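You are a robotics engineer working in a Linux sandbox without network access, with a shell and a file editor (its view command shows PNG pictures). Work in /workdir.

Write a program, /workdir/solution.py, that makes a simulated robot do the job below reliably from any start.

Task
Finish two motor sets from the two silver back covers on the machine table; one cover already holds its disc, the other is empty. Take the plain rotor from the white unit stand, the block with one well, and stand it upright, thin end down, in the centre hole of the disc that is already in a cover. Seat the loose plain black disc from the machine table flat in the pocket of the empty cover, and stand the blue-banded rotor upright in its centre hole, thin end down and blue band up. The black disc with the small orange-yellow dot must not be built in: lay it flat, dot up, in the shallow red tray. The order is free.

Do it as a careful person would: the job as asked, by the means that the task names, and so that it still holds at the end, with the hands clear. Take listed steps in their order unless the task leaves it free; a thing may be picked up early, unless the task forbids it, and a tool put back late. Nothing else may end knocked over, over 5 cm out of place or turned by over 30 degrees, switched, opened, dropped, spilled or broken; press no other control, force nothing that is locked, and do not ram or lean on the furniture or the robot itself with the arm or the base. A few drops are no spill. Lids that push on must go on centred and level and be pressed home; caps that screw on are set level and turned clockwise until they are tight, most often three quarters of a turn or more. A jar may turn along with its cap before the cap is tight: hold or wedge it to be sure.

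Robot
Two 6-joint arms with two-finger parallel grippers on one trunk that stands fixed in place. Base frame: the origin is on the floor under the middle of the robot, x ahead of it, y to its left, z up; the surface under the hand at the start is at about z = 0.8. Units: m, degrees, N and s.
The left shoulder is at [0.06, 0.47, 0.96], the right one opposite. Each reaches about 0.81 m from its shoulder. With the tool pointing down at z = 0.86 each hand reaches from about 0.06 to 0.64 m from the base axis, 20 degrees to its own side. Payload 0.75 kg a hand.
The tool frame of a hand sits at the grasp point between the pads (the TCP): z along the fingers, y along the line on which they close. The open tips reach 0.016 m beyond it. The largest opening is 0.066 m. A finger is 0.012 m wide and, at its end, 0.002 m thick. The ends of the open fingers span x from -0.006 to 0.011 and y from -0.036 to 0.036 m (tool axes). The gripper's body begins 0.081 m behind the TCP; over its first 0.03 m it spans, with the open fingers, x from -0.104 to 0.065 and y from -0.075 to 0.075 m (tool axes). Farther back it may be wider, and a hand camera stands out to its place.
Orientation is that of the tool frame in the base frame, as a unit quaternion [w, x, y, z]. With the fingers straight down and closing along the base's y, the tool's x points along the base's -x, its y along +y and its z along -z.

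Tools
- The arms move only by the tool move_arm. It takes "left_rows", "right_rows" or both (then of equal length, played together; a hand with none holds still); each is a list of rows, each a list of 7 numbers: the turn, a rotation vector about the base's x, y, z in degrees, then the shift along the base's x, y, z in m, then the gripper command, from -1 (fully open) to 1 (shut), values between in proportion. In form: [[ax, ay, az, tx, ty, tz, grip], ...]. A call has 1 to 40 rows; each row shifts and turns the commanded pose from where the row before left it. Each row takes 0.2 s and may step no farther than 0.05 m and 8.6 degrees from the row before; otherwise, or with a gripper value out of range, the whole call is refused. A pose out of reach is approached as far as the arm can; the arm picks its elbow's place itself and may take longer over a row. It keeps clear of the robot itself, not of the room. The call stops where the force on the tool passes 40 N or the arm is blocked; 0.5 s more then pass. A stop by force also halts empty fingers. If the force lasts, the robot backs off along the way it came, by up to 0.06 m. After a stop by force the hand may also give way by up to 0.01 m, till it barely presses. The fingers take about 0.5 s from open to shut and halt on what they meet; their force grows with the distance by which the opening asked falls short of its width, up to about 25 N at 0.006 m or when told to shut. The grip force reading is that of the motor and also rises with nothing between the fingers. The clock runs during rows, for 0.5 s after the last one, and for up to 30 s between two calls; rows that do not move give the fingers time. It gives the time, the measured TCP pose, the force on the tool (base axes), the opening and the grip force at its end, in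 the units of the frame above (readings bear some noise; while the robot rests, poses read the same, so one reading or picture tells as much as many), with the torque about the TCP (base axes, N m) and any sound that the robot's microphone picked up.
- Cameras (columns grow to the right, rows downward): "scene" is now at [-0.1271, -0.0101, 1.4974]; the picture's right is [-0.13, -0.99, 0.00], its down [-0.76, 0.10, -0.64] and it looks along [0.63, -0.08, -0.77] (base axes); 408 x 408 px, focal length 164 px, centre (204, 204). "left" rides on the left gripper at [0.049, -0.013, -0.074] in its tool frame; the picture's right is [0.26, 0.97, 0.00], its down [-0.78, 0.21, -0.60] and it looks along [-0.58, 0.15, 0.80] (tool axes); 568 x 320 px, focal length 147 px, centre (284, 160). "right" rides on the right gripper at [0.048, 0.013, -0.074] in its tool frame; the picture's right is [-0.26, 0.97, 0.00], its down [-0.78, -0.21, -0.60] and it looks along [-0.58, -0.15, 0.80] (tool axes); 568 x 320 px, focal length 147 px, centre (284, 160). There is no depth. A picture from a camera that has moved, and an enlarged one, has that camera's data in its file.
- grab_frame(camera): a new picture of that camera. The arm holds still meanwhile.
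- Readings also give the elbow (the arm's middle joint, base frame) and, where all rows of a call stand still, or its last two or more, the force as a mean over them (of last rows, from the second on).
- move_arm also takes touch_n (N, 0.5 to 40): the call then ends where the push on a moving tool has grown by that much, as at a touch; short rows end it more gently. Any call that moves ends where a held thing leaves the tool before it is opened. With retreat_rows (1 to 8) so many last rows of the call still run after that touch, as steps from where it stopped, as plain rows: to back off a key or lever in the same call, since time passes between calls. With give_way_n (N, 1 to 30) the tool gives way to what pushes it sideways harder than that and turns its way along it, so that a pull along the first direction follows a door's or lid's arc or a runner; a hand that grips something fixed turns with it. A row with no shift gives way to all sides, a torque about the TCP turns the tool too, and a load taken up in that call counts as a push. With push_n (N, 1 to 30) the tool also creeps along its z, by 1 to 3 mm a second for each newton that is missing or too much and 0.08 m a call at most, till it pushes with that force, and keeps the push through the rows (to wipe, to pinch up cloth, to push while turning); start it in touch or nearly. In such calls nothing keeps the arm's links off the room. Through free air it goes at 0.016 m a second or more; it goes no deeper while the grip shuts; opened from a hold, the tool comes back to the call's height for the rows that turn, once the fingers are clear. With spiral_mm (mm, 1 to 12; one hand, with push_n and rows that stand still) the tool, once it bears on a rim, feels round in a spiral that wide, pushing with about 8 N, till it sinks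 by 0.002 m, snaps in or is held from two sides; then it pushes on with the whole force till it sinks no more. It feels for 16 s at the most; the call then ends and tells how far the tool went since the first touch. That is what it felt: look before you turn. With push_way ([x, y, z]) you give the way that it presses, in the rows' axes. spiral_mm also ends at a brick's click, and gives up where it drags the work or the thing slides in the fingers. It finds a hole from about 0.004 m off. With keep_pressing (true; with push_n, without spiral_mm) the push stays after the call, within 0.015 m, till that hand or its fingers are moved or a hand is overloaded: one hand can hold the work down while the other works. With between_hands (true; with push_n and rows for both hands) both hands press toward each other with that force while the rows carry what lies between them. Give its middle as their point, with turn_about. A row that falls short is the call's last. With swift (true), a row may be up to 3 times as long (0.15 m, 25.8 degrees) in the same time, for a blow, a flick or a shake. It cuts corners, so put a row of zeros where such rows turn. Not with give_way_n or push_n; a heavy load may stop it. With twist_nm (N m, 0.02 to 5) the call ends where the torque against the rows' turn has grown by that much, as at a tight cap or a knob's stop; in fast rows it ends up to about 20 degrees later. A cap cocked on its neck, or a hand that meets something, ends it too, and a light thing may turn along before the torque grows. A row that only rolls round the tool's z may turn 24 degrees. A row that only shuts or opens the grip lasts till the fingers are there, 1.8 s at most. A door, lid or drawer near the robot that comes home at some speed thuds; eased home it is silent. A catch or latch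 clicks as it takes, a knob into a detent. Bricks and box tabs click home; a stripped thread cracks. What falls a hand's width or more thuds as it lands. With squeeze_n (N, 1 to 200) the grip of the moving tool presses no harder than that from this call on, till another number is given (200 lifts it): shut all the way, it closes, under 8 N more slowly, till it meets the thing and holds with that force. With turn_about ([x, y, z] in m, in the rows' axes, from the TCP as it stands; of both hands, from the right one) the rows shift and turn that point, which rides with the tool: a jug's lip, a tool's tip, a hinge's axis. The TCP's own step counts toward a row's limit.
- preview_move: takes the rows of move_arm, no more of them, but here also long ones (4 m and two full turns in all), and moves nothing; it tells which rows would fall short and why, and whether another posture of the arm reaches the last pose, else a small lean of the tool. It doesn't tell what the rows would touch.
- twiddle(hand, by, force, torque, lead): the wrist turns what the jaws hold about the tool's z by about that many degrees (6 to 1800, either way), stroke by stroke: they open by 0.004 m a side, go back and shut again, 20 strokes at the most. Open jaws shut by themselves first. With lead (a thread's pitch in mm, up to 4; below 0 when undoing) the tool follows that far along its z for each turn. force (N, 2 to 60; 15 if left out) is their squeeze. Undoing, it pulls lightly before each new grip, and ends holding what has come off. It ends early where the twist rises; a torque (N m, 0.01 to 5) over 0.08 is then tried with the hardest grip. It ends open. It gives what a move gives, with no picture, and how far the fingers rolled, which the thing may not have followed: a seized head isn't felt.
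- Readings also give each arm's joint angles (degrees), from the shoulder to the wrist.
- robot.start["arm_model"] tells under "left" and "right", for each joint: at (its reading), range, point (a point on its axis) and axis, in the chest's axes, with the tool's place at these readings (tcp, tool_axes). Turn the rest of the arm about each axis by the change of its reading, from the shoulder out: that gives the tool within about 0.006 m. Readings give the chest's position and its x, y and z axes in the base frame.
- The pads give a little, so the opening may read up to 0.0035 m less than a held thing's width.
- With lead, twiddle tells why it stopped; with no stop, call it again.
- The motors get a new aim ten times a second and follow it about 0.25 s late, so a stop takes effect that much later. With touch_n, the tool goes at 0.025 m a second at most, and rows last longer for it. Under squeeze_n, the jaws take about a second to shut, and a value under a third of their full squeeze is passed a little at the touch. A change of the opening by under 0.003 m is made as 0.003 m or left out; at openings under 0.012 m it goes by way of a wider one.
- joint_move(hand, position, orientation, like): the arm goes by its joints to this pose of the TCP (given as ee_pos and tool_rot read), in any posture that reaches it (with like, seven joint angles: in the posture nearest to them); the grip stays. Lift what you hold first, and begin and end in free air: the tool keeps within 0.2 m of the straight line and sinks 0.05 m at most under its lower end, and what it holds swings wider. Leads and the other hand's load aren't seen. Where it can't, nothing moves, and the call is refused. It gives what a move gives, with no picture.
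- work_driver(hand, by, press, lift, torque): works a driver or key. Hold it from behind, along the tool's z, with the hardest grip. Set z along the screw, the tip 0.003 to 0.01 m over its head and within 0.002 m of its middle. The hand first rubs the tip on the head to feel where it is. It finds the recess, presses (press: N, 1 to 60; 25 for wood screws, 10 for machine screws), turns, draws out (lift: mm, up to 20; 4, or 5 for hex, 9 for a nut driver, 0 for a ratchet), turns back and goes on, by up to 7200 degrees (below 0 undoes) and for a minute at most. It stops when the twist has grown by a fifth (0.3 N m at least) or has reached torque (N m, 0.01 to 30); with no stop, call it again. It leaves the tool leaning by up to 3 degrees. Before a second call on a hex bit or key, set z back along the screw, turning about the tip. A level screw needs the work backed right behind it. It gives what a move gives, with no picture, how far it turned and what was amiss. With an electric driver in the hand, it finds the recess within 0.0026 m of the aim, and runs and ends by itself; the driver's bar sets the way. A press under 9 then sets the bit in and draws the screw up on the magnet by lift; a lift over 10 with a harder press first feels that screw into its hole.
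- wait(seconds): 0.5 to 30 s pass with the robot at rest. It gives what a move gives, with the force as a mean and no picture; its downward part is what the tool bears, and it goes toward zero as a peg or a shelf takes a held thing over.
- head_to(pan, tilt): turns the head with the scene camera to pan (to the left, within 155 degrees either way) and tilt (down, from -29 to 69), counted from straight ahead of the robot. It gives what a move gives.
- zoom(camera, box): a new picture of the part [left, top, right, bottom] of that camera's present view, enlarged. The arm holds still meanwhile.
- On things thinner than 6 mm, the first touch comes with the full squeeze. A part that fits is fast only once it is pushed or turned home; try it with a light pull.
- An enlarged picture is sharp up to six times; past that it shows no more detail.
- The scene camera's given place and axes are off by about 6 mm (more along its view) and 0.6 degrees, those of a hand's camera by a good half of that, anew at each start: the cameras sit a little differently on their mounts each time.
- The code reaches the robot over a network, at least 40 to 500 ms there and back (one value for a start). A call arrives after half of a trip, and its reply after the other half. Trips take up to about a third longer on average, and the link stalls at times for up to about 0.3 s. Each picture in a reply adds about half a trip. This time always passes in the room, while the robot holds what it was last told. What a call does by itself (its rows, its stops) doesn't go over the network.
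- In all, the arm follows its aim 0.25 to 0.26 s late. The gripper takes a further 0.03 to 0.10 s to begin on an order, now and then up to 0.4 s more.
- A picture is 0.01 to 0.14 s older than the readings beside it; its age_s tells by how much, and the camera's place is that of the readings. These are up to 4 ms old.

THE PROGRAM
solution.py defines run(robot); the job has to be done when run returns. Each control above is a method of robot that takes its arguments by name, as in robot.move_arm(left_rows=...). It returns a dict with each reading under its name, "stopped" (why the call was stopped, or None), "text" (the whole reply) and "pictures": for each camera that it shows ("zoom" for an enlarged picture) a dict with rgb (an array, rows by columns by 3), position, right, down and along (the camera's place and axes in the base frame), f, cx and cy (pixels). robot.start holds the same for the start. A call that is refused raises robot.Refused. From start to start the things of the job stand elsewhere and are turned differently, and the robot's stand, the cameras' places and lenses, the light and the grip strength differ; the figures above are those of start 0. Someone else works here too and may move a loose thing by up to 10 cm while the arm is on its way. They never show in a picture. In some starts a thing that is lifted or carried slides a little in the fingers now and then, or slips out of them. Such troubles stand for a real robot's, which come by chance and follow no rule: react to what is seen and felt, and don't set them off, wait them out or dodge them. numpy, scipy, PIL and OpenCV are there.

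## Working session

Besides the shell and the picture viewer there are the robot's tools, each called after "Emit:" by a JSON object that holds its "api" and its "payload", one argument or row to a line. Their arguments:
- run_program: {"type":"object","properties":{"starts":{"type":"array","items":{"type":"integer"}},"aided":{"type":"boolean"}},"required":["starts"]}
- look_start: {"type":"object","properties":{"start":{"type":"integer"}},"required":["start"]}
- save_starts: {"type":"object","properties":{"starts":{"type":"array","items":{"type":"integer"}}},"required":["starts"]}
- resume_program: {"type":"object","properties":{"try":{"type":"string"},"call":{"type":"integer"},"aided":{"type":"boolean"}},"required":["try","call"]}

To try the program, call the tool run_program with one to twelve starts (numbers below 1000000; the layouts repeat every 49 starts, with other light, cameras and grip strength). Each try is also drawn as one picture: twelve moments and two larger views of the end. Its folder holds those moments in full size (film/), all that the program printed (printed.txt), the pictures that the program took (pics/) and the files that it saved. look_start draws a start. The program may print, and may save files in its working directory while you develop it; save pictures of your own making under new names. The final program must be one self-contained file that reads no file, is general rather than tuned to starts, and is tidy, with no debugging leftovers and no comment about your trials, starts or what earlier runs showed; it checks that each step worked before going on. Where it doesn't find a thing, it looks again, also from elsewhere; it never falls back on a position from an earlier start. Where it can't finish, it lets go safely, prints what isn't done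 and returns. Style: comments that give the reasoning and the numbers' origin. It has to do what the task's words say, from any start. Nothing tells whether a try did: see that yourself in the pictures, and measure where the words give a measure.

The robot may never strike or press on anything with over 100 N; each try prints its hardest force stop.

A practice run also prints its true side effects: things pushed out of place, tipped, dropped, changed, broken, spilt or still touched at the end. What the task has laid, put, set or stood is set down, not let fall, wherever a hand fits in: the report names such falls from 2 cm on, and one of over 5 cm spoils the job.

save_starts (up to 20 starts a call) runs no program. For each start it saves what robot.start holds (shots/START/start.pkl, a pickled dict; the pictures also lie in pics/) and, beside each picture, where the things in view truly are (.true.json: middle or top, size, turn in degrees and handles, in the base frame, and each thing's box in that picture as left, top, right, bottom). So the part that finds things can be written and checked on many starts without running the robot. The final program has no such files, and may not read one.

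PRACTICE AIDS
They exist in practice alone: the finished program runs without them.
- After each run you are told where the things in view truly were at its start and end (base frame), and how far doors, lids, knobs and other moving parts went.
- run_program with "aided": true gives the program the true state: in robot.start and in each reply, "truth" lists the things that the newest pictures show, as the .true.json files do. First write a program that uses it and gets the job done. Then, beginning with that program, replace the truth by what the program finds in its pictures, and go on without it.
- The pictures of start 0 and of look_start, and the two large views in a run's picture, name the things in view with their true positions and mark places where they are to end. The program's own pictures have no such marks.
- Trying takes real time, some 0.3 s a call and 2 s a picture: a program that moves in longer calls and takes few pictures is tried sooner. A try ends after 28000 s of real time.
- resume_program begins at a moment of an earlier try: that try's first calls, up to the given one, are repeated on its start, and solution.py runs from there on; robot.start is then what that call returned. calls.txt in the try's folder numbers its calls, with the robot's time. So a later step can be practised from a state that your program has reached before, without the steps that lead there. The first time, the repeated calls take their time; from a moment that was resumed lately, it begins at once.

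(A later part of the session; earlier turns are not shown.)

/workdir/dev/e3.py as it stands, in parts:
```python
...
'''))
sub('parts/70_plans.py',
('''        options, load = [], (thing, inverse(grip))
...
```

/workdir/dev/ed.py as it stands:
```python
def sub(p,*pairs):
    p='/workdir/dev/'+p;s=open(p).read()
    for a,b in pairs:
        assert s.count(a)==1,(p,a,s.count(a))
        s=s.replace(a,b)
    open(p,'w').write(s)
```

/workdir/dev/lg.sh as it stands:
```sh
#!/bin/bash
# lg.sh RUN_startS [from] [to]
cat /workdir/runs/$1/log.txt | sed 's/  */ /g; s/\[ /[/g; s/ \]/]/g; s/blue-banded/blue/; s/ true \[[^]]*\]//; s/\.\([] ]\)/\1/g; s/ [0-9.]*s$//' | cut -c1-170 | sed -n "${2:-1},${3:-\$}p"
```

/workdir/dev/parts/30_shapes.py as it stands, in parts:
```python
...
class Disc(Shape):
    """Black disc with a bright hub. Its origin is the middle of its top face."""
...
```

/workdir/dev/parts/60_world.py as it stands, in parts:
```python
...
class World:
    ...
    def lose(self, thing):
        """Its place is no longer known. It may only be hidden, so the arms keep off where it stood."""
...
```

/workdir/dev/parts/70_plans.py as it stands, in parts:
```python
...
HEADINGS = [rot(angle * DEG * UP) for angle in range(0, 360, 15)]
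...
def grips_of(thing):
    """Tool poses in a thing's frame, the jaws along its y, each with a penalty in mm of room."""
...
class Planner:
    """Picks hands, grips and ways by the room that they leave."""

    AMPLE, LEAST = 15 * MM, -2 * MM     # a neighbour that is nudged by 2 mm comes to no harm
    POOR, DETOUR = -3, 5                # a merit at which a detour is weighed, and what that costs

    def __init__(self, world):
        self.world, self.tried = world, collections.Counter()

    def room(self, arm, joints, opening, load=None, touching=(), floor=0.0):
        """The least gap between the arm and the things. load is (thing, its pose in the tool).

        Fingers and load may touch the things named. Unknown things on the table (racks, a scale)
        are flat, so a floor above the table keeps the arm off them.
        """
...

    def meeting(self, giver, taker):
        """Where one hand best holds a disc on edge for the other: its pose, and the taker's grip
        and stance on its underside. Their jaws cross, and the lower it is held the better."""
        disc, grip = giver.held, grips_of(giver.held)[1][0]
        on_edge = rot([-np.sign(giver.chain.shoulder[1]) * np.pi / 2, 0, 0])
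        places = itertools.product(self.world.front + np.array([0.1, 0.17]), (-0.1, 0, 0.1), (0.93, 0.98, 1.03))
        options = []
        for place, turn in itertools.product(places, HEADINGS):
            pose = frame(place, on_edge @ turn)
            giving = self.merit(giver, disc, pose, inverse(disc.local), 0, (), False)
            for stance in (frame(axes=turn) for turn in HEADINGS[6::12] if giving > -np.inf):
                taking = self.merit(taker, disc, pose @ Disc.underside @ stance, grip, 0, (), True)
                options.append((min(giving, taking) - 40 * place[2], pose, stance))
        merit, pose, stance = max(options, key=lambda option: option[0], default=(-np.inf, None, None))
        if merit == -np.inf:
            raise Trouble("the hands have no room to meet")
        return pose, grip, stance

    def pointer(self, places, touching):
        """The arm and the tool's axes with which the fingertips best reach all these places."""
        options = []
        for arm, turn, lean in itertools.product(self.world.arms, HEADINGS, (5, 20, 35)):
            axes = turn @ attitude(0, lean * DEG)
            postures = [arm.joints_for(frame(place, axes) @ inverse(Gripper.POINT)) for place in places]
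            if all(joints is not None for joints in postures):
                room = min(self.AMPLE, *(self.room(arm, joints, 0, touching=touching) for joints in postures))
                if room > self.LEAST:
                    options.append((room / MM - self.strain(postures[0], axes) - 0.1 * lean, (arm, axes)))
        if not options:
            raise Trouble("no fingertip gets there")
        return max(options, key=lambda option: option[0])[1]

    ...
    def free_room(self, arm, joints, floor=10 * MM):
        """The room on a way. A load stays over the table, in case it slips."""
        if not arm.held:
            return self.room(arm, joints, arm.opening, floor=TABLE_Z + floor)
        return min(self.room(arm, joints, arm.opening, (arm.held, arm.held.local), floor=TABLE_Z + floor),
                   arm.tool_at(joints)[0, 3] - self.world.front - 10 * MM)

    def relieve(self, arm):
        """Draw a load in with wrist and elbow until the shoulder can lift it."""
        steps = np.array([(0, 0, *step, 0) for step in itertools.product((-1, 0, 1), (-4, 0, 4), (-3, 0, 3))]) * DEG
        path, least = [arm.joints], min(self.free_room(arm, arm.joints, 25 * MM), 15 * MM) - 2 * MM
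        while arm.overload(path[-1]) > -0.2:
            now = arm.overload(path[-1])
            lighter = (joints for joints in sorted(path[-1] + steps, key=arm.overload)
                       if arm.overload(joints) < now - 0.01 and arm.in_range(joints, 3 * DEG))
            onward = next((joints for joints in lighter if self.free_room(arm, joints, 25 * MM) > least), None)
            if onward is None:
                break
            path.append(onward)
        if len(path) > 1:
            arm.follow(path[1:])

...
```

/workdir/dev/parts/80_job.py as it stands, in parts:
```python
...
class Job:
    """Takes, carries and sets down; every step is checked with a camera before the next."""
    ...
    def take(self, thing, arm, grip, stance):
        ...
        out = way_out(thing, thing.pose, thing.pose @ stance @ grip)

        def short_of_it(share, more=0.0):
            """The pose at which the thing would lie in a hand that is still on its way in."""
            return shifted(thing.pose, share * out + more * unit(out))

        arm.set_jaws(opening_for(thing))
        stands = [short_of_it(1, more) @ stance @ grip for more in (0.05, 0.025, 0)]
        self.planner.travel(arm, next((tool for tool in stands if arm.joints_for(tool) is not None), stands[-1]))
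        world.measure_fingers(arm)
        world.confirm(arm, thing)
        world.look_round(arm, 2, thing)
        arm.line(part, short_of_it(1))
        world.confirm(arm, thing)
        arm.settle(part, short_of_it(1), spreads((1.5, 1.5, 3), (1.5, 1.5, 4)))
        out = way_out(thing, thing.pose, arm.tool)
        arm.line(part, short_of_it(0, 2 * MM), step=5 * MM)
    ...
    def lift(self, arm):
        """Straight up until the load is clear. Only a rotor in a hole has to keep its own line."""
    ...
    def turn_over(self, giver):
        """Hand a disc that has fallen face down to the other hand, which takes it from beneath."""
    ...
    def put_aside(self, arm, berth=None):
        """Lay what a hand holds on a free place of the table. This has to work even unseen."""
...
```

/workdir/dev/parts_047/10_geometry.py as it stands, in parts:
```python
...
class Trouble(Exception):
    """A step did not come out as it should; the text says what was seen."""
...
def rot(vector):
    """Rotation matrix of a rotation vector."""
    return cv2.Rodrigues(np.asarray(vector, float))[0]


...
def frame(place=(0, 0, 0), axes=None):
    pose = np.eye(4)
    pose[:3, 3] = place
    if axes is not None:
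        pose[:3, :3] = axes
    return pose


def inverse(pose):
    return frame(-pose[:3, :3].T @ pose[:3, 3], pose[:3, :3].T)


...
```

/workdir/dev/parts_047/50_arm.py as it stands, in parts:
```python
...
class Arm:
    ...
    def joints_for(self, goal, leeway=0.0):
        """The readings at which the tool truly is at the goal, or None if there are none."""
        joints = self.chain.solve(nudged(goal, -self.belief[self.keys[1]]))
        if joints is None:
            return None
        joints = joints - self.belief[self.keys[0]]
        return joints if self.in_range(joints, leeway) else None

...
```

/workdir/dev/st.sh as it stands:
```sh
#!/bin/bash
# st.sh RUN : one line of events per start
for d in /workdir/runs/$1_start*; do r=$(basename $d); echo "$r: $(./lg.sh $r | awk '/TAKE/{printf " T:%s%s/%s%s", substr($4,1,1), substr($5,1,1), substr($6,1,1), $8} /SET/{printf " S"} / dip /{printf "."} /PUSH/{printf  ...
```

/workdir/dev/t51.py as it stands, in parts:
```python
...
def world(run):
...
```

```bash
cd /workdir/dev; cat > e1.py <<'EOF'
from ed import sub
import re
s=open('parts/70_plans.py').read()
a=s.index('    def meeting('); b=s.index('    def pointer(')
s=s[:a]+'''    def meeting(self, giver, taker):
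        """How one hand best holds a disc on edge for the other, their jaws crossed: its pose, and
        the taker's grip and stance on its underside."""
        disc, grip, options = giver.held, grips_of(giver.held)[2][0], []
        on_edge = rot([-np.sign(giver.chain.shoulder[1]) * np.pi / 2, 0, 0])
        for turn, across in itertools.product(HEADINGS, HEADINGS[6::12]):
            pose, stance = frame(self.MEETING, on_edge @ turn), frame(axes=across)
            giving = self.merit(giver, disc, pose, inverse(disc.local), 0, (), False)
            taking = self.merit(taker, disc, pose @ Disc.underside @ stance, grip, 0, (), True)
            options.append((min(giving, taking), pose, stance))
        merit, pose, stance = max(options, key=lambda option: option[0])
        if merit == -np.inf:
            raise Trouble("the hands cannot meet")
        return pose, grip, stance

'''+s[b:]
open('parts/70_plans.py','w').write(s)
sub('parts/70_plans.py',
('''    POOR, DETOUR = -3, 5                # a merit at which a detour is weighed, and what that costs
''','''    POOR, DETOUR = -3, 5                # a merit at which a detour is weighed, and what that costs
    MEETING = 0.48, 0.0, 1.1            # between the shoulders, so high that level hands clear a rotor
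'''),
('''    def relieve(self, arm):
''','''    def is_clear(self, arm, tool):
        joints = arm.joints_for(tool)
        return joints is not None and self.free_room(arm, joints) > 0

    def relieve(self, arm):
'''))
sub('parts/80_job.py',
('if arm.joints_for(tool) is not None), stands[-1]))','if self.planner.is_clear(arm, tool)), stands[-1]))'))
EOF
python3 e1.py; cat > x_flip.py <<'EOF'
_FLIPS = {'dotted disc', 'plain disc'}
_set_down = Job.set_down
def _sd(self, arm, berth):
    thing = arm.held
    if thing.name not in _FLIPS: return _set_down(self, arm, berth)
    _FLIPS.discard(thing.name); self.lift(arm); self.turn_over(arm)
    self.put_aside(thing.holder); self.world.lose(thing); thing.last_pose = None; thing.may_be_flipped = True
    raise Trouble('provoked')
Job.set_down = _sd
EOF
./build.sh x_flip.py
```

```text
(no output)
```

Emit:
{"api": "run_program", "payload": {
  "starts": [0,5],
  "aided": true
}}

```text
start 0: the program ran to its end; ended at 698 s after 382 calls; force stops 0; side effects: none; picture: runs/049_start0/film.png
truly, at the start (base frame, m): rotor middle [0.477, 0.065, 0.912], turned -90.0 degrees; inertia disc bore top [0.415, 0.23, 0.798], turned -102.0 degrees; inertia disc middle [0.358, -0.09, 0.804], turned -128.0 degrees; back cover pocket top [0.466, -0.138, 0.813], turned -85.0 degrees; blue banded rotor middle [0.455, -0.253, 0.82], turned -90.0 degrees; inertia disc bore top [0.358, -0.09, 0.785], turned 55.0 degrees; test disc middle [0.353, 0.067, 0.806], turned 76.0 degrees; red reject tray top [0.658, -0.267, 0.803], turned 90.0 degrees; white unit stand middle [0.477, 0.065, 0.834], turned -90.0 degrees; inertia disc middle [0.415, 0.23, 0.817], turned -90.0 degrees; back cover middle [0.415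, 0.23, 0.812], turned -90.0 degrees; back cover middle [0.466, -0.138, 0.812], turned -83.0 degrees; press power switch middle [0.576, 0.25, 0.844], turned to 90.0 degrees (shut 0.0, open 90.0); red emergency stop middle [0.615, 0.195, 0.858], slid to 0.0 (shut 0.0, open 0.008); counter reset button middle [0.572, 0.3, 0.839], slid to -0.0 (shut 0.0, open 0.004); green rack middle [0.595, 0.01, 0.811], turned -90.0 degrees
truly, at the end (base frame, m): rotor middle [0.416, 0.23, 0.88], turned 170.0 degrees; inertia disc bore top [0.415, 0.23, 0.798], turned -102.0 degrees; inertia disc middle [0.466, -0.137, 0.817], turned -160.0 degrees; back cover pocket top [0.466, -0.138, 0.813], turned -85.0 degrees; blue banded rotor middle [0.467, -0.137, 0.88], turned 83.0 degrees; inertia disc bore top [0.466, -0.137, 0.798], turned 23.0 degrees; test disc middle [0.677, -0.267, 0.81], turned 45.0 degrees; red reject tray top [0.658, -0.267, 0.803], turned 90.0 degrees; bench scale tare button middle [0.324, -0.505, 0.819], slid to -0.0 (shut 0.0, open 0.002); bench scale middle [0.41, -0.45, 0.809], turned -90.0 degrees; gauge measure button middle [0.345, -0.668, 0.842], slid to -0.0 (shut 0.0, open 0.004); inertia disc middle [0.415, 0.23, 0.817], turned -90.0 degrees; press button middle [0.572, 0.35, 0.839], slid to -0.0 (shut 0.0, open 0.004); back cover middle [0.415, 0.23, 0.812], turned -90.0 degrees; gauge probe middle [0.4, -0.744, 0.955], slid to -0.0 (shut 0.0, open 0.06); counter reset button middle [0.572, 0.3, 0.839], slid to -0.0 (shut 0.0, open 0.004)
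truly, parts that move: press power switch turns from 0 (shut) to 90 (open) degrees: 90 at the start, 90 to 90 on the way, 90 at the end; red emergency stop slides from 0 (shut) to 8 (open) mm: 0 at the start, 0 to 0 on the way, 0 at the end; counter reset button slides from 0 (shut) to 4 (open) mm: -0 at the start, -0 to -0 on the way, -0 at the end; bench scale tare button slides from 0 (shut) to 2 (open) mm: -0 at the start, -0 to -0 on the way, -0 at the end; gauge measure button slides from 0 (shut) to 4 (open) mm: -0 at the start, -0 to -0 on the way, -0 at the end; gauge probe slides from 0 (shut) to 60 (open) mm: -0 at the start, -0 to -0 on the way, -0 at the end; press button slides from 0 (shut) to 4 (open) mm: -0 at the start, -0 to -0 on the way, -0 at the end; arbor press ram slides from 0 (shut) to 39 (open) mm: 0 at the start, 0 to 0 on the way, 0 at the end
provoked
the left hand cannot set the plain disc down there
the left hand cannot set the plain disc down there
the left hand cannot set the plain disc down there
the left hand cannot set the plain disc down there
provoked
the left hand cannot set the dotted disc down there
the left hand cannot set the dotted disc down there
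the left hand cannot set the dotted disc down there
the left hand cannot set the dotted disc down there

start 5: the program ran to its end; ended at 622 s after 413 calls; force stops 0; side effects: none; picture: runs/049_start5/film.png
truly, at the start (base frame, m): rotor middle [0.527, 0.015, 0.912], turned -90.0 degrees; inertia disc bore top [0.465, 0.18, 0.798], turned -102.0 degrees; inertia disc middle [0.352, -0.256, 0.804], turned -44.0 degrees; back cover pocket top [0.52, -0.155, 0.813], turned 84.0 degrees; blue banded rotor middle [0.505, -0.302, 0.82], turned -90.0 degrees; inertia disc bore top [0.352, -0.256, 0.785], turned 139.0 degrees; test disc middle [0.419, -0.114, 0.806], turned -130.0 degrees; red reject tray top [0.72, -0.264, 0.803], turned 16.0 degrees; back cover middle [0.52, -0.155, 0.812], turned 86.0 degrees; top drawer middle [0.486, 0.576, 0.637], slid to 0.0 (shut 0.0, open 0.34); white unit stand middle [0.527, 0.015, 0.834], turned -90.0 degrees
truly, at the end (base frame, m): rotor middle [0.467, 0.179, 0.88], turned -110.0 degrees; inertia disc bore top [0.466, 0.179, 0.798], turned -102.0 degrees; inertia disc middle [0.52, -0.155, 0.817], turned -13.0 degrees; back cover pocket top [0.52, -0.155, 0.813], turned 84.0 degrees; blue banded rotor middle [0.52, -0.155, 0.88], turned 69.0 degrees; inertia disc bore top [0.52, -0.155, 0.798], turned 170.0 degrees; test disc middle [0.697, -0.27, 0.81], turned 168.0 degrees; red reject tray top [0.72, -0.264, 0.803], turned 16.0 degrees; bench scale tare button middle [0.374, -0.555, 0.819], slid to -0.0 (shut 0.0, open 0.002); bench scale middle [0.46, -0.5, 0.809], turned -90.0 degrees; gauge measure button middle [0.395, -0.718, 0.842], slid to -0.0 (shut 0.0, open 0.004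); inertia disc middle [0.466, 0.179, 0.817], turned -90.0 degrees; back cover middle [0.466, 0.179, 0.812], turned -90.0 degrees; arbor press ram middle [0.71, -0.5, 1.123], slid to 0.0 (shut 0.0, open 0.039); back cover middle [0.52, -0.155, 0.812], turned 86.0 degrees; press power switch middle [0.626, 0.2, 0.844], turned to 90.0 degrees (shut 0.0, open 90.0)
truly, parts that move: top drawer slides from 0 (shut) to 340 (open) mm: 0 at the start, 0 to 0 on the way, 0 at the end; gauge measure button slides from 0 (shut) to 4 (open) mm: -0 at the start, -0 to -0 on the way, -0 at the end; arbor press ram slides from 0 (shut) to 39 (open) mm: 0 at the start, 0 to 0 on the way, 0 at the end; arbor press lever turns from 0 (shut) to 90 (open) degrees: -0 at the start, -0 to -0 on the way, -0 at the end; bench scale tare button slides from 0 (shut) to 2 (open) mm: -0 at the start, -0 to -0 on the way, -0 at the end; press power switch turns from 0 (shut) to 90 (open) degrees: 90 at the start, 90 to 90 on the way, 90 at the end; index button slides from 0 (shut) to 4 (open) mm: -0 at the start, -0 to -0 on the way, -0 at the end; back button slides from 0 (shut) to 4 (open) mm: -0 at the start, -0 to -0 on the way, -0 at the end
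the right camera does not show the plain disc where it should be
provoked
the left hand cannot set the plain disc down there
the left hand cannot set the plain disc down there
the left hand cannot set the plain disc down there
the left hand cannot set the plain disc down there
provoked
the left hand cannot set the dotted disc down there
the left hand cannot set the dotted disc down there
the left hand cannot set the dotted disc down there
the left hand cannot set the dotted disc down there
```

```bash
cd /workdir/dev; ./st.sh 049; for s in 0 5; do ./lg.sh 049_start$s | grep "TURN\|FACEUP\|taken\|find .* disc\|PRINT the right" | cut -c1-150; done; ./lg.sh 049_start5 | grep -B8 -A3 "PRINT the right camera" | cut -c1-160
```

```text
049_start0:  | T:pr/l45 S.. T:pd/r15 TURN T:pd/l25 ASIDE ! | T:pd/r5 S TURN T:pd/l25 S ! S ! S ! S ! ASIDE | T:pd/r5 S.. T:dd/r15 TURN T:dd/l25 ASIDE ! | T:dd/r15 S TURN T:dd/l25 S ! S ! S ! S ! ASIDE | T:dd/r25 S. PUSH T:br/r60 Sd... |
049_start5:  | T:pr/l50 S... T:pd/r5 ! | T:pd/r15 TURN T:pd/l25 ASIDE ! | T:pd/r15 S TURN T:pd/l25 S ! S ! S ! S ! ASIDE | T:dd/r25 TURN T:dd/l25 ASIDE ! | T:dd/r35 S TURN T:dd/l25 S ! S ! S ! S ! ASIDE | T:dd/r35 S. T:pd/r5 S. T:br/r60 Sd... |
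 12.4 c13 find plain disc Disc err [-5.3 -2.5 0.5] tilt 0.0/0
 12.4 c13 find dotted disc Disc err [-3.6 -3 -0.2] tilt 0.0/0
 63.0 c24 taken; grip error [-0.7 0.1 2.6 -0.2 0.2 0]
 141.9 c68 taken; grip error [-0.5 -0 0.4 0.2 -0.5 -0]
 145.6 c69 TURN plain disc right
 180.0 c89 taken; grip error [-0.2 0.3 0.1 -1.5 -1.3 0]
 192.9 c92 TURNED
 216.4 c108 find plain disc Disc err [-8.1 -0.3 0.5] tilt 0.0/180
 239.3 c119 taken; grip error [-0.7 0 0.4 -0 -0.9 0]
 243.6 c122 FACEUP False
 243.6 c122 TURN plain disc right
 272.5 c138 taken; grip error [-1.2 0.1 -0.3 -0.4 -0.1 0]
 284.8 c141 TURNED
 336.1 c174 taken; grip error [-0.9 -0.1 0 -0 -0.7 -0]
 392.9 c212 taken; grip error [-0.2 -0.1 -0.2 0.2 -0.6 -0]
 397.0 c213 TURN dotted disc right
 424.1 c228 taken; grip error [-0.4 0.3 0.2 -1.4 -0.2 0]
 437.2 c231 TURNED
 462.3 c247 find dotted disc Disc err [-4.5 0.8 0.8] tilt 0.1/177
 488.4 c260 taken; grip error [0.9 -0.1 0.9 0.1 0 -0]
 492.1 c263 FACEUP False
 492.1 c263 TURN dotted disc right
 519.5 c277 taken; grip error [-0.3 0.1 -0.7 -0.4 0.2 -0]
 532.4 c280 TURNED
 585.7 c313 taken; grip error [-0.3 0.1 -0.1 -0.2 0.1 0]
 646.5 c347 taken; grip error [-2 0.1 0 0.1 0.8 -0]
 10.4 c17 find plain disc Disc err [-0 -2.4 0.5] tilt 0.0/0
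 10.4 c17 find dotted disc Disc err [0.6 -3 -0.2] tilt 0.0/0
 58.5 c29 taken; grip error [0.2 0.1 -1.3 0.1 0.2 0]
 116.6 c67 PRINT the right camera does not show the plain disc where it should be
 121.8 c81 find plain disc Disc err [-0 -2.3 0.5] tilt 0.0/0
 145.3 c96 taken; grip error [-0.5 0 -0.1 -0.3 -0.2 0]
 148.6 c97 TURN plain disc right
 177.4 c115 taken; grip error [0.8 0.2 1 -0.7 -0.2 0]
 189.6 c118 TURNED
 212.5 c139 find plain disc Disc err [1.8 -2.1 0.5] tilt 0.0/180
 231.0 c150 taken; grip error [0 -0 0.5 0 -0.4 0]
 234.7 c153 FACEUP False
 234.7 c153 TURN plain disc right
 259.0 c169 taken; grip error [0.1 0.2 0.7 -0.6 0.2 -0]
 271.3 c172 TURNED
 314.9 c210 taken; grip error [0.6 0.1 0.3 -0.5 -0.2 0]
 318.3 c211 TURN dotted disc right
 345.7 c227 taken; grip error [-0.1 0.1 0.8 -0.3 -0.2 0]
 356.4 c230 TURNED
 388.2 c252 find dotted disc Disc err [2.1 -2.3 0.8] tilt 0.1/177
 411.3 c265 taken; grip error [-0.2 -0 0.8 0.4 0.5 -0]
 416.9 c268 FACEUP False
 416.9 c268 TURN dotted disc right
 440.9 c283 taken; grip error [0.5 0 0.8 -0 -0.3 0]
 451.3 c286 TURNED
 504.0 c326 taken; grip error [-0.4 0 0.6 0.2 0.8 0]
 542.0 c349 taken; grip error [-0.5 -0.1 0.5 0.2 -0.5 0]
 578.3 c375 taken; grip error [0.3 0.1 -1.4 0.2 0.6 -0]
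 103.5 c62 v025 left plain rotor ok f290 sup 0.67 n 88 sur 1.8 err [-0.4 -2.4 0.4] tilt 0.6/0
 111.0 c63 travel left to [330 440 1040] miss [2.3 1.1 -0.1 0.2 0.3 -0.1] q [6.8 -16.1 111 -2.3 85.1 5.6] zero [-0.6 0.5 -0.5 2.2 0.5 0.4]
 111.0 c63 TAKE plain disc right lean 5
 112.4 c64 jaws 66 -> 66.1
 116.6 c65 travel right to [351.6 -258.4 883.5] miss [0.8 -0.8 0 0.2 0.2 -0.2] q [35.9 6.9 117.2 -0.3 51.1 5.8] zero [0 0 0 0 0 0]
 116.6 c65 fingers right True [-2.9 2.7 -5.1 0.1 -0.2 -0]
 116.6 c66 v026 right plain disc FAIL f218 sup 0.12 n 13 sur 3.2 err [-0.6 -2.5 0.5] tilt 0.0/0
 116.6 c67 v027 right plain disc FAIL f209 None err [-0.6 -2.5 0.5] tilt 0.0/0
 116.6 c67 PRINT the right camera does not show the plain disc where it should be
 121.8 c68 travel right to [330 -440 1040] miss [-0.6 -0.3 -0.3 0.1 -0.1 -0.2] q [6.2 -16.5 111.3 0.1 85.2 6.4] zero [0 0 0 0 0 0]
 121.8 c68 fingers right True [-2.9 2.7 -5.1 0.1 -0.2 -0]
 121.8 c68 fingers left True [-0.4 -1.9 -2.5 0.1 -0.1 0]
```

View /workdir/runs/049_start5/film.png

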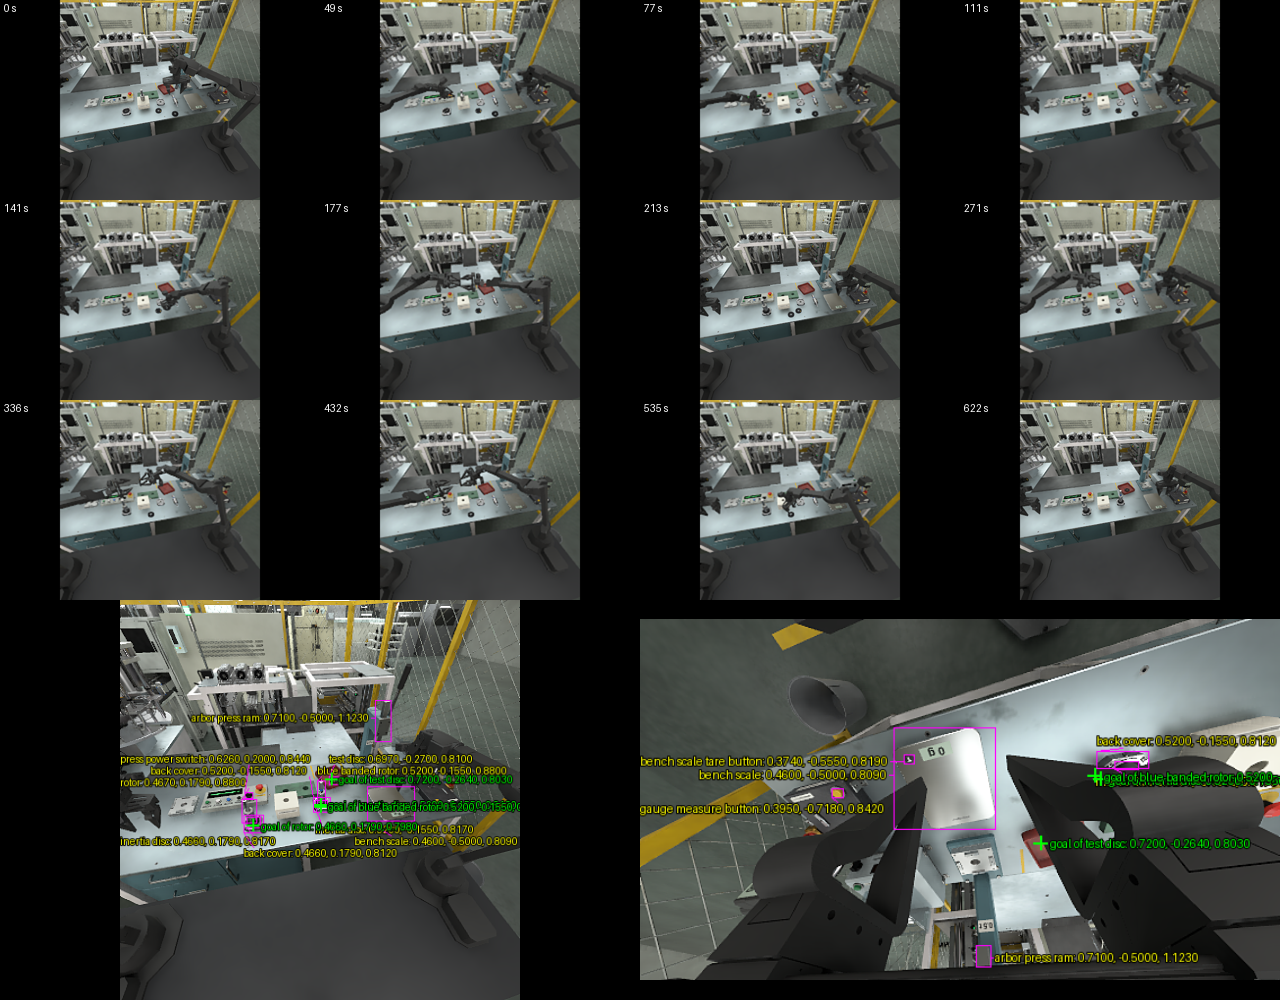

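```bash
cd /workdir/dev; ./lg.sh 049_start0 | awk '$1>335 && $1<372' | cut -c1-160;  ./lg.sh 049_start0 | awk '$1>604 && $1<628' | cut -c1-160; grep "plain disc" ../runs/049_start5/log.txt | grep "find\|FAIL" | cut -c1-170 | head -5
```

```text
 336.1 c173 jaws 0 -> 59.5
 336.1 c174 v084 right plain disc HELD ok f409 sup 0.99 n 91 sur 0.2 err [-8.2 -0.5 -0.2] tilt 0.6/0
 336.1 c174 taken; grip error [-0.9 -0.1 0 -0 -0.7 -0]
 336.1 c174 SET plain disc
 340.2 c175 line miss [-1.1 -0.3 -0 0 0.1] F [4 5 -4] over -3.6
 340.2 c176 v085 right plain disc HELD ok f424 sup 0.99 n 91 sur 0.1 err [-8.7 0.2 0.7] tilt 0.7/0
 340.2 c176 relieved q [50.5 22.9 98 3.1 53.3 -6.7] over -3.6 limit 10.7
 344.6 c177 travel right to [458.2 -137.9 874.8] miss [-1.2 -0.2 -0.6 -0 0.2 0] q [38.5 34.2 75.4 2.7 63.9 -3.1] zero [1.2 -0.1 0.4 -2 1 -2.5]
 344.6 c178 v086 right plain disc HELD ok f424 sup 0.87 n 80 sur 0.1 err [-7.7 1.6 0.5] tilt 0.1/1
 344.6 c179 v087 right empty cover ok f402 sup 0.86 n 32 sur 1.8 err [-6.2 2.1 -0.1] tilt 0.1/0
 344.6 c180 v088 right blue rotor ok f338 sup 0.71 n 59 sur 1.3 err [-6.7 2.3 -0.1] tilt 90.0/90
 344.6 c181 v089 right dotted disc ok f251 sup 1.00 n 31 sur 1.3 err [-6.5 1 -0.3] tilt 0.1/0
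 344.6 c181 v090 right plain disc HELD ok f251 sup 0.86 n 76 sur 0.7 err [-7 0.3 0.5] tilt 0.4/1
 348.7 c182 line miss [-1.2 -0.3 -0.9 -0.1 0.1] F [-3 -2 -3] over -2.2
 348.7 c183 v091 right plain disc HELD ok f424 sup 0.79 n 73 sur 0.1 err [-6.9 0.6 -0.1] tilt 0.2/0
 348.7 c184 v092 right empty cover ok f317 sup 0.81 n 30 sur 1.1 err [-6 1 -0.1] tilt 0.1/0
 348.7 c184 v093 right plain disc HELD ok f317 sup 0.79 n 73 sur 0.5 err [-6.8 0.8 -0.1] tilt 0.4/0
 351.4 c185 edge miss [0.3 0.8 -0.6 -0.1 0.3] F [-10 -7 -5]
 353.0 c186 edge miss [1.3 1.3 0.8 0.2 0.3] F [-1 -1 -3]
 354.6 c187 edge miss [1.7 1.7 0.6 0.3 0.1] F [-2 -2 -3]
 356.2 c188 edge miss [0.8 0.9 1.5 0 0.5] F [-3 -2 -3]
 357.8 c189 edge miss [0.3 0.8 0.7 0 0.5] F [-9 -8 -6]
 359.3 c190 edge miss [0.7 1 -1 -0 0.5] F [2 2 -4]
 361.1 c191 edge miss [-0 0.5 -0.1 0.1 0.4] F [-8 -7 -5]
 362.7 c192 dip miss [1 1.6 4 -0 0.5] F [-5 -5 -2]
 364.3 c193 dip miss [0.6 1.6 3.6 -0.1 0.7] F [-6 -6 -3]
 365.9 c194 jaws 66 -> 66.0
 369.0 c195 line miss [0.7 1.2 -1.3 0.1 -0.1] F [9 7 0] over -3.0
 369.0 c196 v094 right empty cover ok f347 sup 0.85 n 61 sur 1.2 err [-5.7 1.4 -0.1] tilt 0.1/0
 369.0 c196 v095 right plain disc ok f347 sup 1.00 n 40 sur 2.9 err [-6.1 1.5 0.5] tilt 9.9/11
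 369.0 c197 v096 right plain disc ok f882 sup 1.00 n 40 sur 0.4 err [-6.2 1.5 0.5] tilt 10.6/11
 369.0 c197 seat False [0.1 0.5 28]
 369.0 c197 TAKE dotted disc right lean 15
 604.4 c322 dip miss [-3 1 1.8 0.4 0.5] F [-4 -1 -3]
 606.0 c323 jaws 66 -> 66.0
 609.6 c324 line miss [-0.5 0.7 -5.9 -0 0.3] F [10 3 -1] over -1.8
 609.6 c325 v163 right dotted disc ok f369 sup 1.00 n 104 sur 1.3 err [-4.8 4 0.2] tilt 0.8/0
 609.6 c325 PUSH
 614.3 c326 travel right to [460.9 -135.9 890.4] miss [0.6 2 3 0.4 0.2 -0.1] q [38.4 33.8 72 3.1 67.8 -3] zero [1.2 0.2 -0.1 -2.2 1.1 -2.6]
 614.3 c327 v164 right empty cover ok f358 sup 0.95 n 61 sur 1.6 err [-4.8 2.8 -0.1] tilt 0.1/0
 614.3 c327 v165 right plain disc ok f358 sup 1.00 n 40 sur 0.9 err [-5.4 2.8 1.5] tilt 11.5/11
 614.3 c328 v166 right plain disc ok f882 sup 1.00 n 40 sur 0.6 err [-5.3 2.9 1] tilt 10.9/11
 614.3 c328 seat False [0 0.5 28.6]
 618.5 c329 travel right to [486.8 -102.3 873.4] miss [0.1 2 3.6 0.3 -0 -0.1] q [39.6 44.4 56.2 2.7 73.3 -1.6] zero [1.2 0.2 -0.1 -2.2 1.1 -2.7]
 618.5 c330 v167 right empty cover ok f318 sup 0.94 n 50 sur 0.7 err [-5.1 2.8 -0.1] tilt 0.1/0
 618.5 c330 v168 right plain disc ok f318 sup 1.00 n 40 sur 0.6 err [-5.5 3 0.9] tilt 10.9/11
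 620.7 c331 jaws 0 -> 0.0
 622.9 c332 line miss [-0.8 0.7 0.2 0.1 0.1] F [8 6 0] over -2.2
 625.7 c333 line miss [-0.6 0 -0.9 -0.3 0] F [-2 -1 -3] over -2.4
  10.4 c17  find plain disc Disc err [-0.  -2.4  0.5] tilt 0.0/0 true [0.352, -0.256, 0.804]
 116.6 c66    v026 right plain disc  FAIL f218 sup 0.12 n 13 sur 3.2 err [-0.6 -2.5  0.5] tilt 0.0/0 true [0.352, -0.256, 0.804] 0.3s
 116.6 c67    v027 right plain disc  FAIL f209 None err [-0.6 -2.5  0.5] tilt 0.0/0 true [0.352, -0.256, 0.804] 0.4s
 121.8 c81  find plain disc Disc err [-0.  -2.3  0.5] tilt 0.0/0 true [0.434, -0.2, 0.804]
 212.5 c139 find plain disc Disc err [ 1.8 -2.1  0.5] tilt 0.0/180 true [0.389, -0.039, 0.804]
```

```bash
cd /workdir/dev; cat > e1.py <<'EOF'
from ed import sub
sub('parts/80_job.py',
('''        if merit == -np.inf:
            raise Trouble(f"the {arm.side} hand cannot set''','''        if merit == -np.inf:
            self.retries = max(self.retries, self.RETRIES - 1)      # only another grip can help
            raise Trouble(f"the {arm.side} hand cannot set'''))
EOF
python3 e1.py; ./build.sh
```

```text
(no output)
```

Emit:
{"api": "run_program", "payload": {
  "starts": [113,122,123,124,125,126,127,128,129,130,131,132],
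  "aided": true
}}

```text
start 113: the program ran to its end; ended at 243 s after 158 calls; force stops 0; side effects: none; picture: runs/050_start113/film.png
truly, at the start (base frame, m): rotor middle [0.477, 0.115, 0.912], turned -90.0 degrees; inertia disc bore top [0.415, 0.28, 0.798], turned -102.0 degrees; inertia disc middle [0.335, -0.048, 0.804], turned 46.0 degrees; back cover pocket top [0.454, -0.085, 0.813], turned -112.0 degrees; blue banded rotor middle [0.455, -0.202, 0.82], turned -90.0 degrees; inertia disc bore top [0.335, -0.048, 0.785], turned -131.0 degrees; test disc middle [0.332, 0.083, 0.806], turned -123.0 degrees; red reject tray top [0.681, -0.198, 0.803], turned 18.0 degrees; back cover middle [0.454, -0.085, 0.812], turned -110.0 degrees; white unit stand middle [0.477, 0.115, 0.834], turned -90.0 degrees; bench scale middle [0.41, -0.4, 0.809], turned -90.0 degrees; green rack middle [0.595, 0.06, 0.811], turned -90.0 degrees; bench scale tare button middle [0.324, -0.455, 0.819], slid to -0.0 (shut 0.0, open 0.002); red reject tray middle [0.681, -0.198, 0.815], turned 18.0 degrees; top drawer middle [0.436, 0.676, 0.637], slid to 0.0 (shut 0.0, open 0.34); arbor press ram middle [0.66, -0.4, 1.123], slid to 0.0 (shut 0.0, open 0.039)
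truly, at the end (base frame, m): rotor middle [0.414, 0.28, 0.88], turned -107.0 degrees; inertia disc bore top [0.415, 0.28, 0.798], turned -103.0 degrees; inertia disc middle [0.453, -0.086, 0.817], turned 30.0 degrees; back cover pocket top [0.453, -0.087, 0.813], turned -113.0 degrees; blue banded rotor middle [0.454, -0.086, 0.88], turned 70.0 degrees; inertia disc bore top [0.453, -0.086, 0.798], turned -147.0 degrees; test disc middle [0.658, -0.205, 0.81], turned -165.0 degrees; red reject tray top [0.681, -0.198, 0.803], turned 18.0 degrees; bench scale tare button middle [0.324, -0.455, 0.819], slid to -0.0 (shut 0.0, open 0.002); bench scale middle [0.41, -0.4, 0.809], turned -90.0 degrees; gauge measure button middle [0.345, -0.618, 0.842], slid to -0.0 (shut 0.0, open 0.004); gauge probe middle [0.4, -0.694, 0.955], slid to -0.0 (shut 0.0, open 0.06); inertia disc middle [0.415, 0.28, 0.817], turned -91.0 degrees; back cover middle [0.415, 0.28, 0.812], turned -90.0 degrees; arbor press ram middle [0.66, -0.4, 1.123], slid to 0.0 (shut 0.0, open 0.039); gauge air valve middle [0.44, -0.765, 0.852], turned to 0.0 degrees (shut 0.0, open 90.0)
truly, parts that move: bench scale tare button slides from 0 (shut) to 2 (open) mm: -0 at the start, -0 to -0 on the way, -0 at the end; top drawer slides from 0 (shut) to 340 (open) mm: 0 at the start, 0 to 0 on the way, 0 at the end; arbor press ram slides from 0 (shut) to 39 (open) mm: 0 at the start, 0 to 0 on the way, 0 at the end; gauge measure button slides from 0 (shut) to 4 (open) mm: -0 at the start, -0 to -0 on the way, -0 at the end; gauge probe slides from 0 (shut) to 60 (open) mm: -0 at the start, -0 to -0 on the way, -0 at the end; arbor press lever turns from 0 (shut) to 90 (open) degrees: -0 at the start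, -0 to -0 on the way, -0 at the end; gauge air valve turns from 0 (shut) to 90 (open) degrees: 0 at the start, 0 to 0 on the way, 0 at the end; press button slides from 0 (shut) to 4 (open) mm: -0 at the start, -0 to -0 on the way, -0 at the end

start 122: the program ran to its end; ended at 298 s after 177 calls; force stops 0; side effects: none; picture: runs/050_start122/film.png
truly, at the start (base frame, m): rotor middle [0.477, 0.065, 0.912], turned -90.0 degrees; inertia disc bore top [0.415, 0.23, 0.798], turned -102.0 degrees; inertia disc middle [0.372, -0.163, 0.804], turned 57.0 degrees; back cover pocket top [0.484, -0.176, 0.813], turned -93.0 degrees; blue banded rotor middle [0.455, -0.253, 0.82], turned -90.0 degrees; inertia disc bore top [0.372, -0.163, 0.785], turned -120.0 degrees; test disc middle [0.318, 0.074, 0.806], turned -28.0 degrees; red reject tray top [0.718, -0.242, 0.803], turned 30.0 degrees; back cover middle [0.484, -0.176, 0.812], turned -91.0 degrees; bench scale middle [0.41, -0.45, 0.809], turned -90.0 degrees; bench scale tare button middle [0.324, -0.505, 0.819], slid to -0.0 (shut 0.0, open 0.002); arbor press ram middle [0.66, -0.45, 1.123], slid to 0.0 (shut 0.0, open 0.039); top drawer middle [0.436, 0.626, 0.637], slid to 0.0 (shut 0.0, open 0.34); arbor press lever middle [0.666, -0.495, 1.228], turned to -0.0 degrees (shut 0.0, open 90.0); white unit stand middle [0.477, 0.065, 0.834], turned -90.0 degrees; red reject tray middle [0.718, -0.242, 0.815], turned 30.0 degrees
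truly, at the end (base frame, m): rotor middle [0.416, 0.229, 0.88], turned 180.0 degrees; inertia disc bore top [0.415, 0.23, 0.798], turned -103.0 degrees; inertia disc middle [0.485, -0.176, 0.817], turned 39.0 degrees; back cover pocket top [0.484, -0.176, 0.813], turned -93.0 degrees; blue banded rotor middle [0.485, -0.176, 0.88], turned 72.0 degrees; inertia disc bore top [0.485, -0.176, 0.798], turned -138.0 degrees; test disc middle [0.698, -0.254, 0.81], turned -49.0 degrees; red reject tray top [0.718, -0.242, 0.803], turned 30.0 degrees; bench scale tare button middle [0.324, -0.505, 0.819], slid to -0.0 (shut 0.0, open 0.002); bench scale middle [0.41, -0.45, 0.809], turned -90.0 degrees; gauge measure button middle [0.345, -0.668, 0.842], slid to -0.0 (shut 0.0, open 0.004); inertia disc middle [0.415, 0.23, 0.817], turned -91.0 degrees; gauge probe middle [0.4, -0.744, 0.955], slid to -0.0 (shut 0.0, open 0.06); back cover middle [0.415, 0.23, 0.812], turned -90.0 degrees; arbor press ram middle [0.66, -0.45, 1.123], slid to 0.0 (shut 0.0, open 0.039); back cover middle [0.484, -0.176, 0.812], turned -91.0 degrees
truly, parts that move: bench scale tare button slides from 0 (shut) to 2 (open) mm: -0 at the start, -0 to -0 on the way, -0 at the end; arbor press ram slides from 0 (shut) to 39 (open) mm: 0 at the start, 0 to 0 on the way, 0 at the end; top drawer slides from 0 (shut) to 340 (open) mm: 0 at the start, 0 to 0 on the way, 0 at the end; arbor press lever turns from 0 (shut) to 90 (open) degrees: -0 at the start, -0 to -0 on the way, -0 at the end; gauge measure button slides from 0 (shut) to 4 (open) mm: -0 at the start, -0 to -0 on the way, -0 at the end; gauge probe slides from 0 (shut) to 60 (open) mm: -0 at the start, -0 to -0 on the way, -0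 at the end; press power switch turns from 0 (shut) to 90 (open) degrees: 90 at the start, 90 to 90 on the way, 90 at the end; index button slides from 0 (shut) to 4 (open) mm: -0 at the start, -0 to -0 on the way, -0 at the end
the right camera does not show the dotted disc where it should be

start 123: the program ran to its end; ended at 245 s after 158 calls; force stops 0; side effects: none; picture: runs/050_start123/film.png
truly, at the start (base frame, m): rotor middle [0.477, 0.065, 0.912], turned -90.0 degrees; inertia disc bore top [0.415, 0.23, 0.798], turned -102.0 degrees; inertia disc middle [0.329, -0.09, 0.804], turned -19.0 degrees; back cover pocket top [0.438, -0.088, 0.813], turned 99.0 degrees; blue banded rotor middle [0.455, -0.253, 0.82], turned -90.0 degrees; inertia disc bore top [0.329, -0.09, 0.785], turned 164.0 degrees; test disc middle [0.32, 0.029, 0.806], turned -113.0 degrees; red reject tray top [0.678, -0.213, 0.803], turned 6.0 degrees; inertia disc middle [0.415, 0.23, 0.817], turned -90.0 degrees; back cover middle [0.415, 0.23, 0.812], turned -90.0 degrees; white unit stand middle [0.477, 0.065, 0.834], turned -90.0 degrees; back cover middle [0.438, -0.088, 0.812], turned 101.0 degrees; press power switch middle [0.576, 0.25, 0.844], turned to 90.0 degrees (shut 0.0, open 90.0); red emergency stop middle [0.615, 0.195, 0.858], slid to 0.0 (shut 0.0, open 0.008); counter reset button middle [0.572, 0.3, 0.839], slid to -0.0 (shut 0.0, open 0.004); bench scale middle [0.41, -0.45, 0.809], turned -90.0 degrees
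truly, at the end (base frame, m): rotor middle [0.415, 0.23, 0.88], turned -104.0 degrees; inertia disc bore top [0.415, 0.23, 0.798], turned -101.0 degrees; inertia disc middle [0.439, -0.088, 0.817], turned -36.0 degrees; back cover pocket top [0.439, -0.089, 0.813], turned 99.0 degrees; blue banded rotor middle [0.44, -0.088, 0.88], turned 83.0 degrees; inertia disc bore top [0.439, -0.088, 0.798], turned 147.0 degrees; test disc middle [0.654, -0.215, 0.81], turned 175.0 degrees; red reject tray top [0.678, -0.213, 0.803], turned 6.0 degrees; bench scale tare button middle [0.324, -0.505, 0.819], slid to -0.0 (shut 0.0, open 0.002); bench scale middle [0.41, -0.45, 0.809], turned -90.0 degrees; gauge measure button middle [0.345, -0.668, 0.842], slid to -0.0 (shut 0.0, open 0.004); index button middle [0.572, 0.45, 0.839], slid to -0.0 (shut 0.0, open 0.004); inertia disc middle [0.415, 0.23, 0.817], turned -89.0 degrees; back cover middle [0.415, 0.23, 0.812], turned -90.0 degrees; gauge probe middle [0.4, -0.744, 0.955], slid to -0.0 (shut 0.0, open 0.06); arbor press ram middle [0.66, -0.45, 1.123], slid to 0.0 (shut 0.0, open 0.039)
truly, parts that move: press power switch turns from 0 (shut) to 90 (open) degrees: 90 at the start, 90 to 90 on the way, 90 at the end; red emergency stop slides from 0 (shut) to 8 (open) mm: 0 at the start, 0 to 0 on the way, 0 at the end; counter reset button slides from 0 (shut) to 4 (open) mm: -0 at the start, -0 to -0 on the way, -0 at the end; bench scale tare button slides from 0 (shut) to 2 (open) mm: -0 at the start, -0 to -0 on the way, -0 at the end; gauge measure button slides from 0 (shut) to 4 (open) mm: -0 at the start, -0 to -0 on the way, -0 at the end; index button slides from 0 (shut) to 4 (open) mm: -0 at the start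, -0 to -0 on the way, -0 at the end; gauge probe slides from 0 (shut) to 60 (open) mm: -0 at the start, -0 to -0 on the way, -0 at the end; press button slides from 0 (shut) to 4 (open) mm: -0 at the start, -0 to -0 on the way, -0 at the end

start 124: the program ran to its end; ended at 272 s after 176 calls; force stops 0; side effects: none; picture: runs/050_start124/film.png
truly, at the start (base frame, m): rotor middle [0.477, 0.065, 0.912], turned -90.0 degrees; inertia disc bore top [0.415, 0.23, 0.798], turned -102.0 degrees; inertia disc middle [0.325, -0.144, 0.804], turned 115.0 degrees; back cover pocket top [0.472, -0.067, 0.813], turned -20.0 degrees; blue banded rotor middle [0.455, -0.252, 0.82], turned -90.0 degrees; inertia disc bore top [0.325, -0.144, 0.785], turned -62.0 degrees; test disc middle [0.323, 0.097, 0.806], turned 42.0 degrees; red reject tray top [0.712, -0.23, 0.803], turned 16.0 degrees; back cover middle [0.472, -0.067, 0.812], turned -18.0 degrees; bench scale middle [0.41, -0.45, 0.809], turned -90.0 degrees; white unit stand middle [0.477, 0.065, 0.834], turned -90.0 degrees; top drawer middle [0.436, 0.626, 0.637], slid to 0.0 (shut 0.0, open 0.34); bench scale tare button middle [0.324, -0.505, 0.819], slid to -0.0 (shut 0.0, open 0.002); green rack middle [0.595, 0.01, 0.811], turned -90.0 degrees; arbor press ram middle [0.66, -0.45, 1.123], slid to 0.0 (shut 0.0, open 0.039); red reject tray middle [0.712, -0.23, 0.815], turned 16.0 degrees
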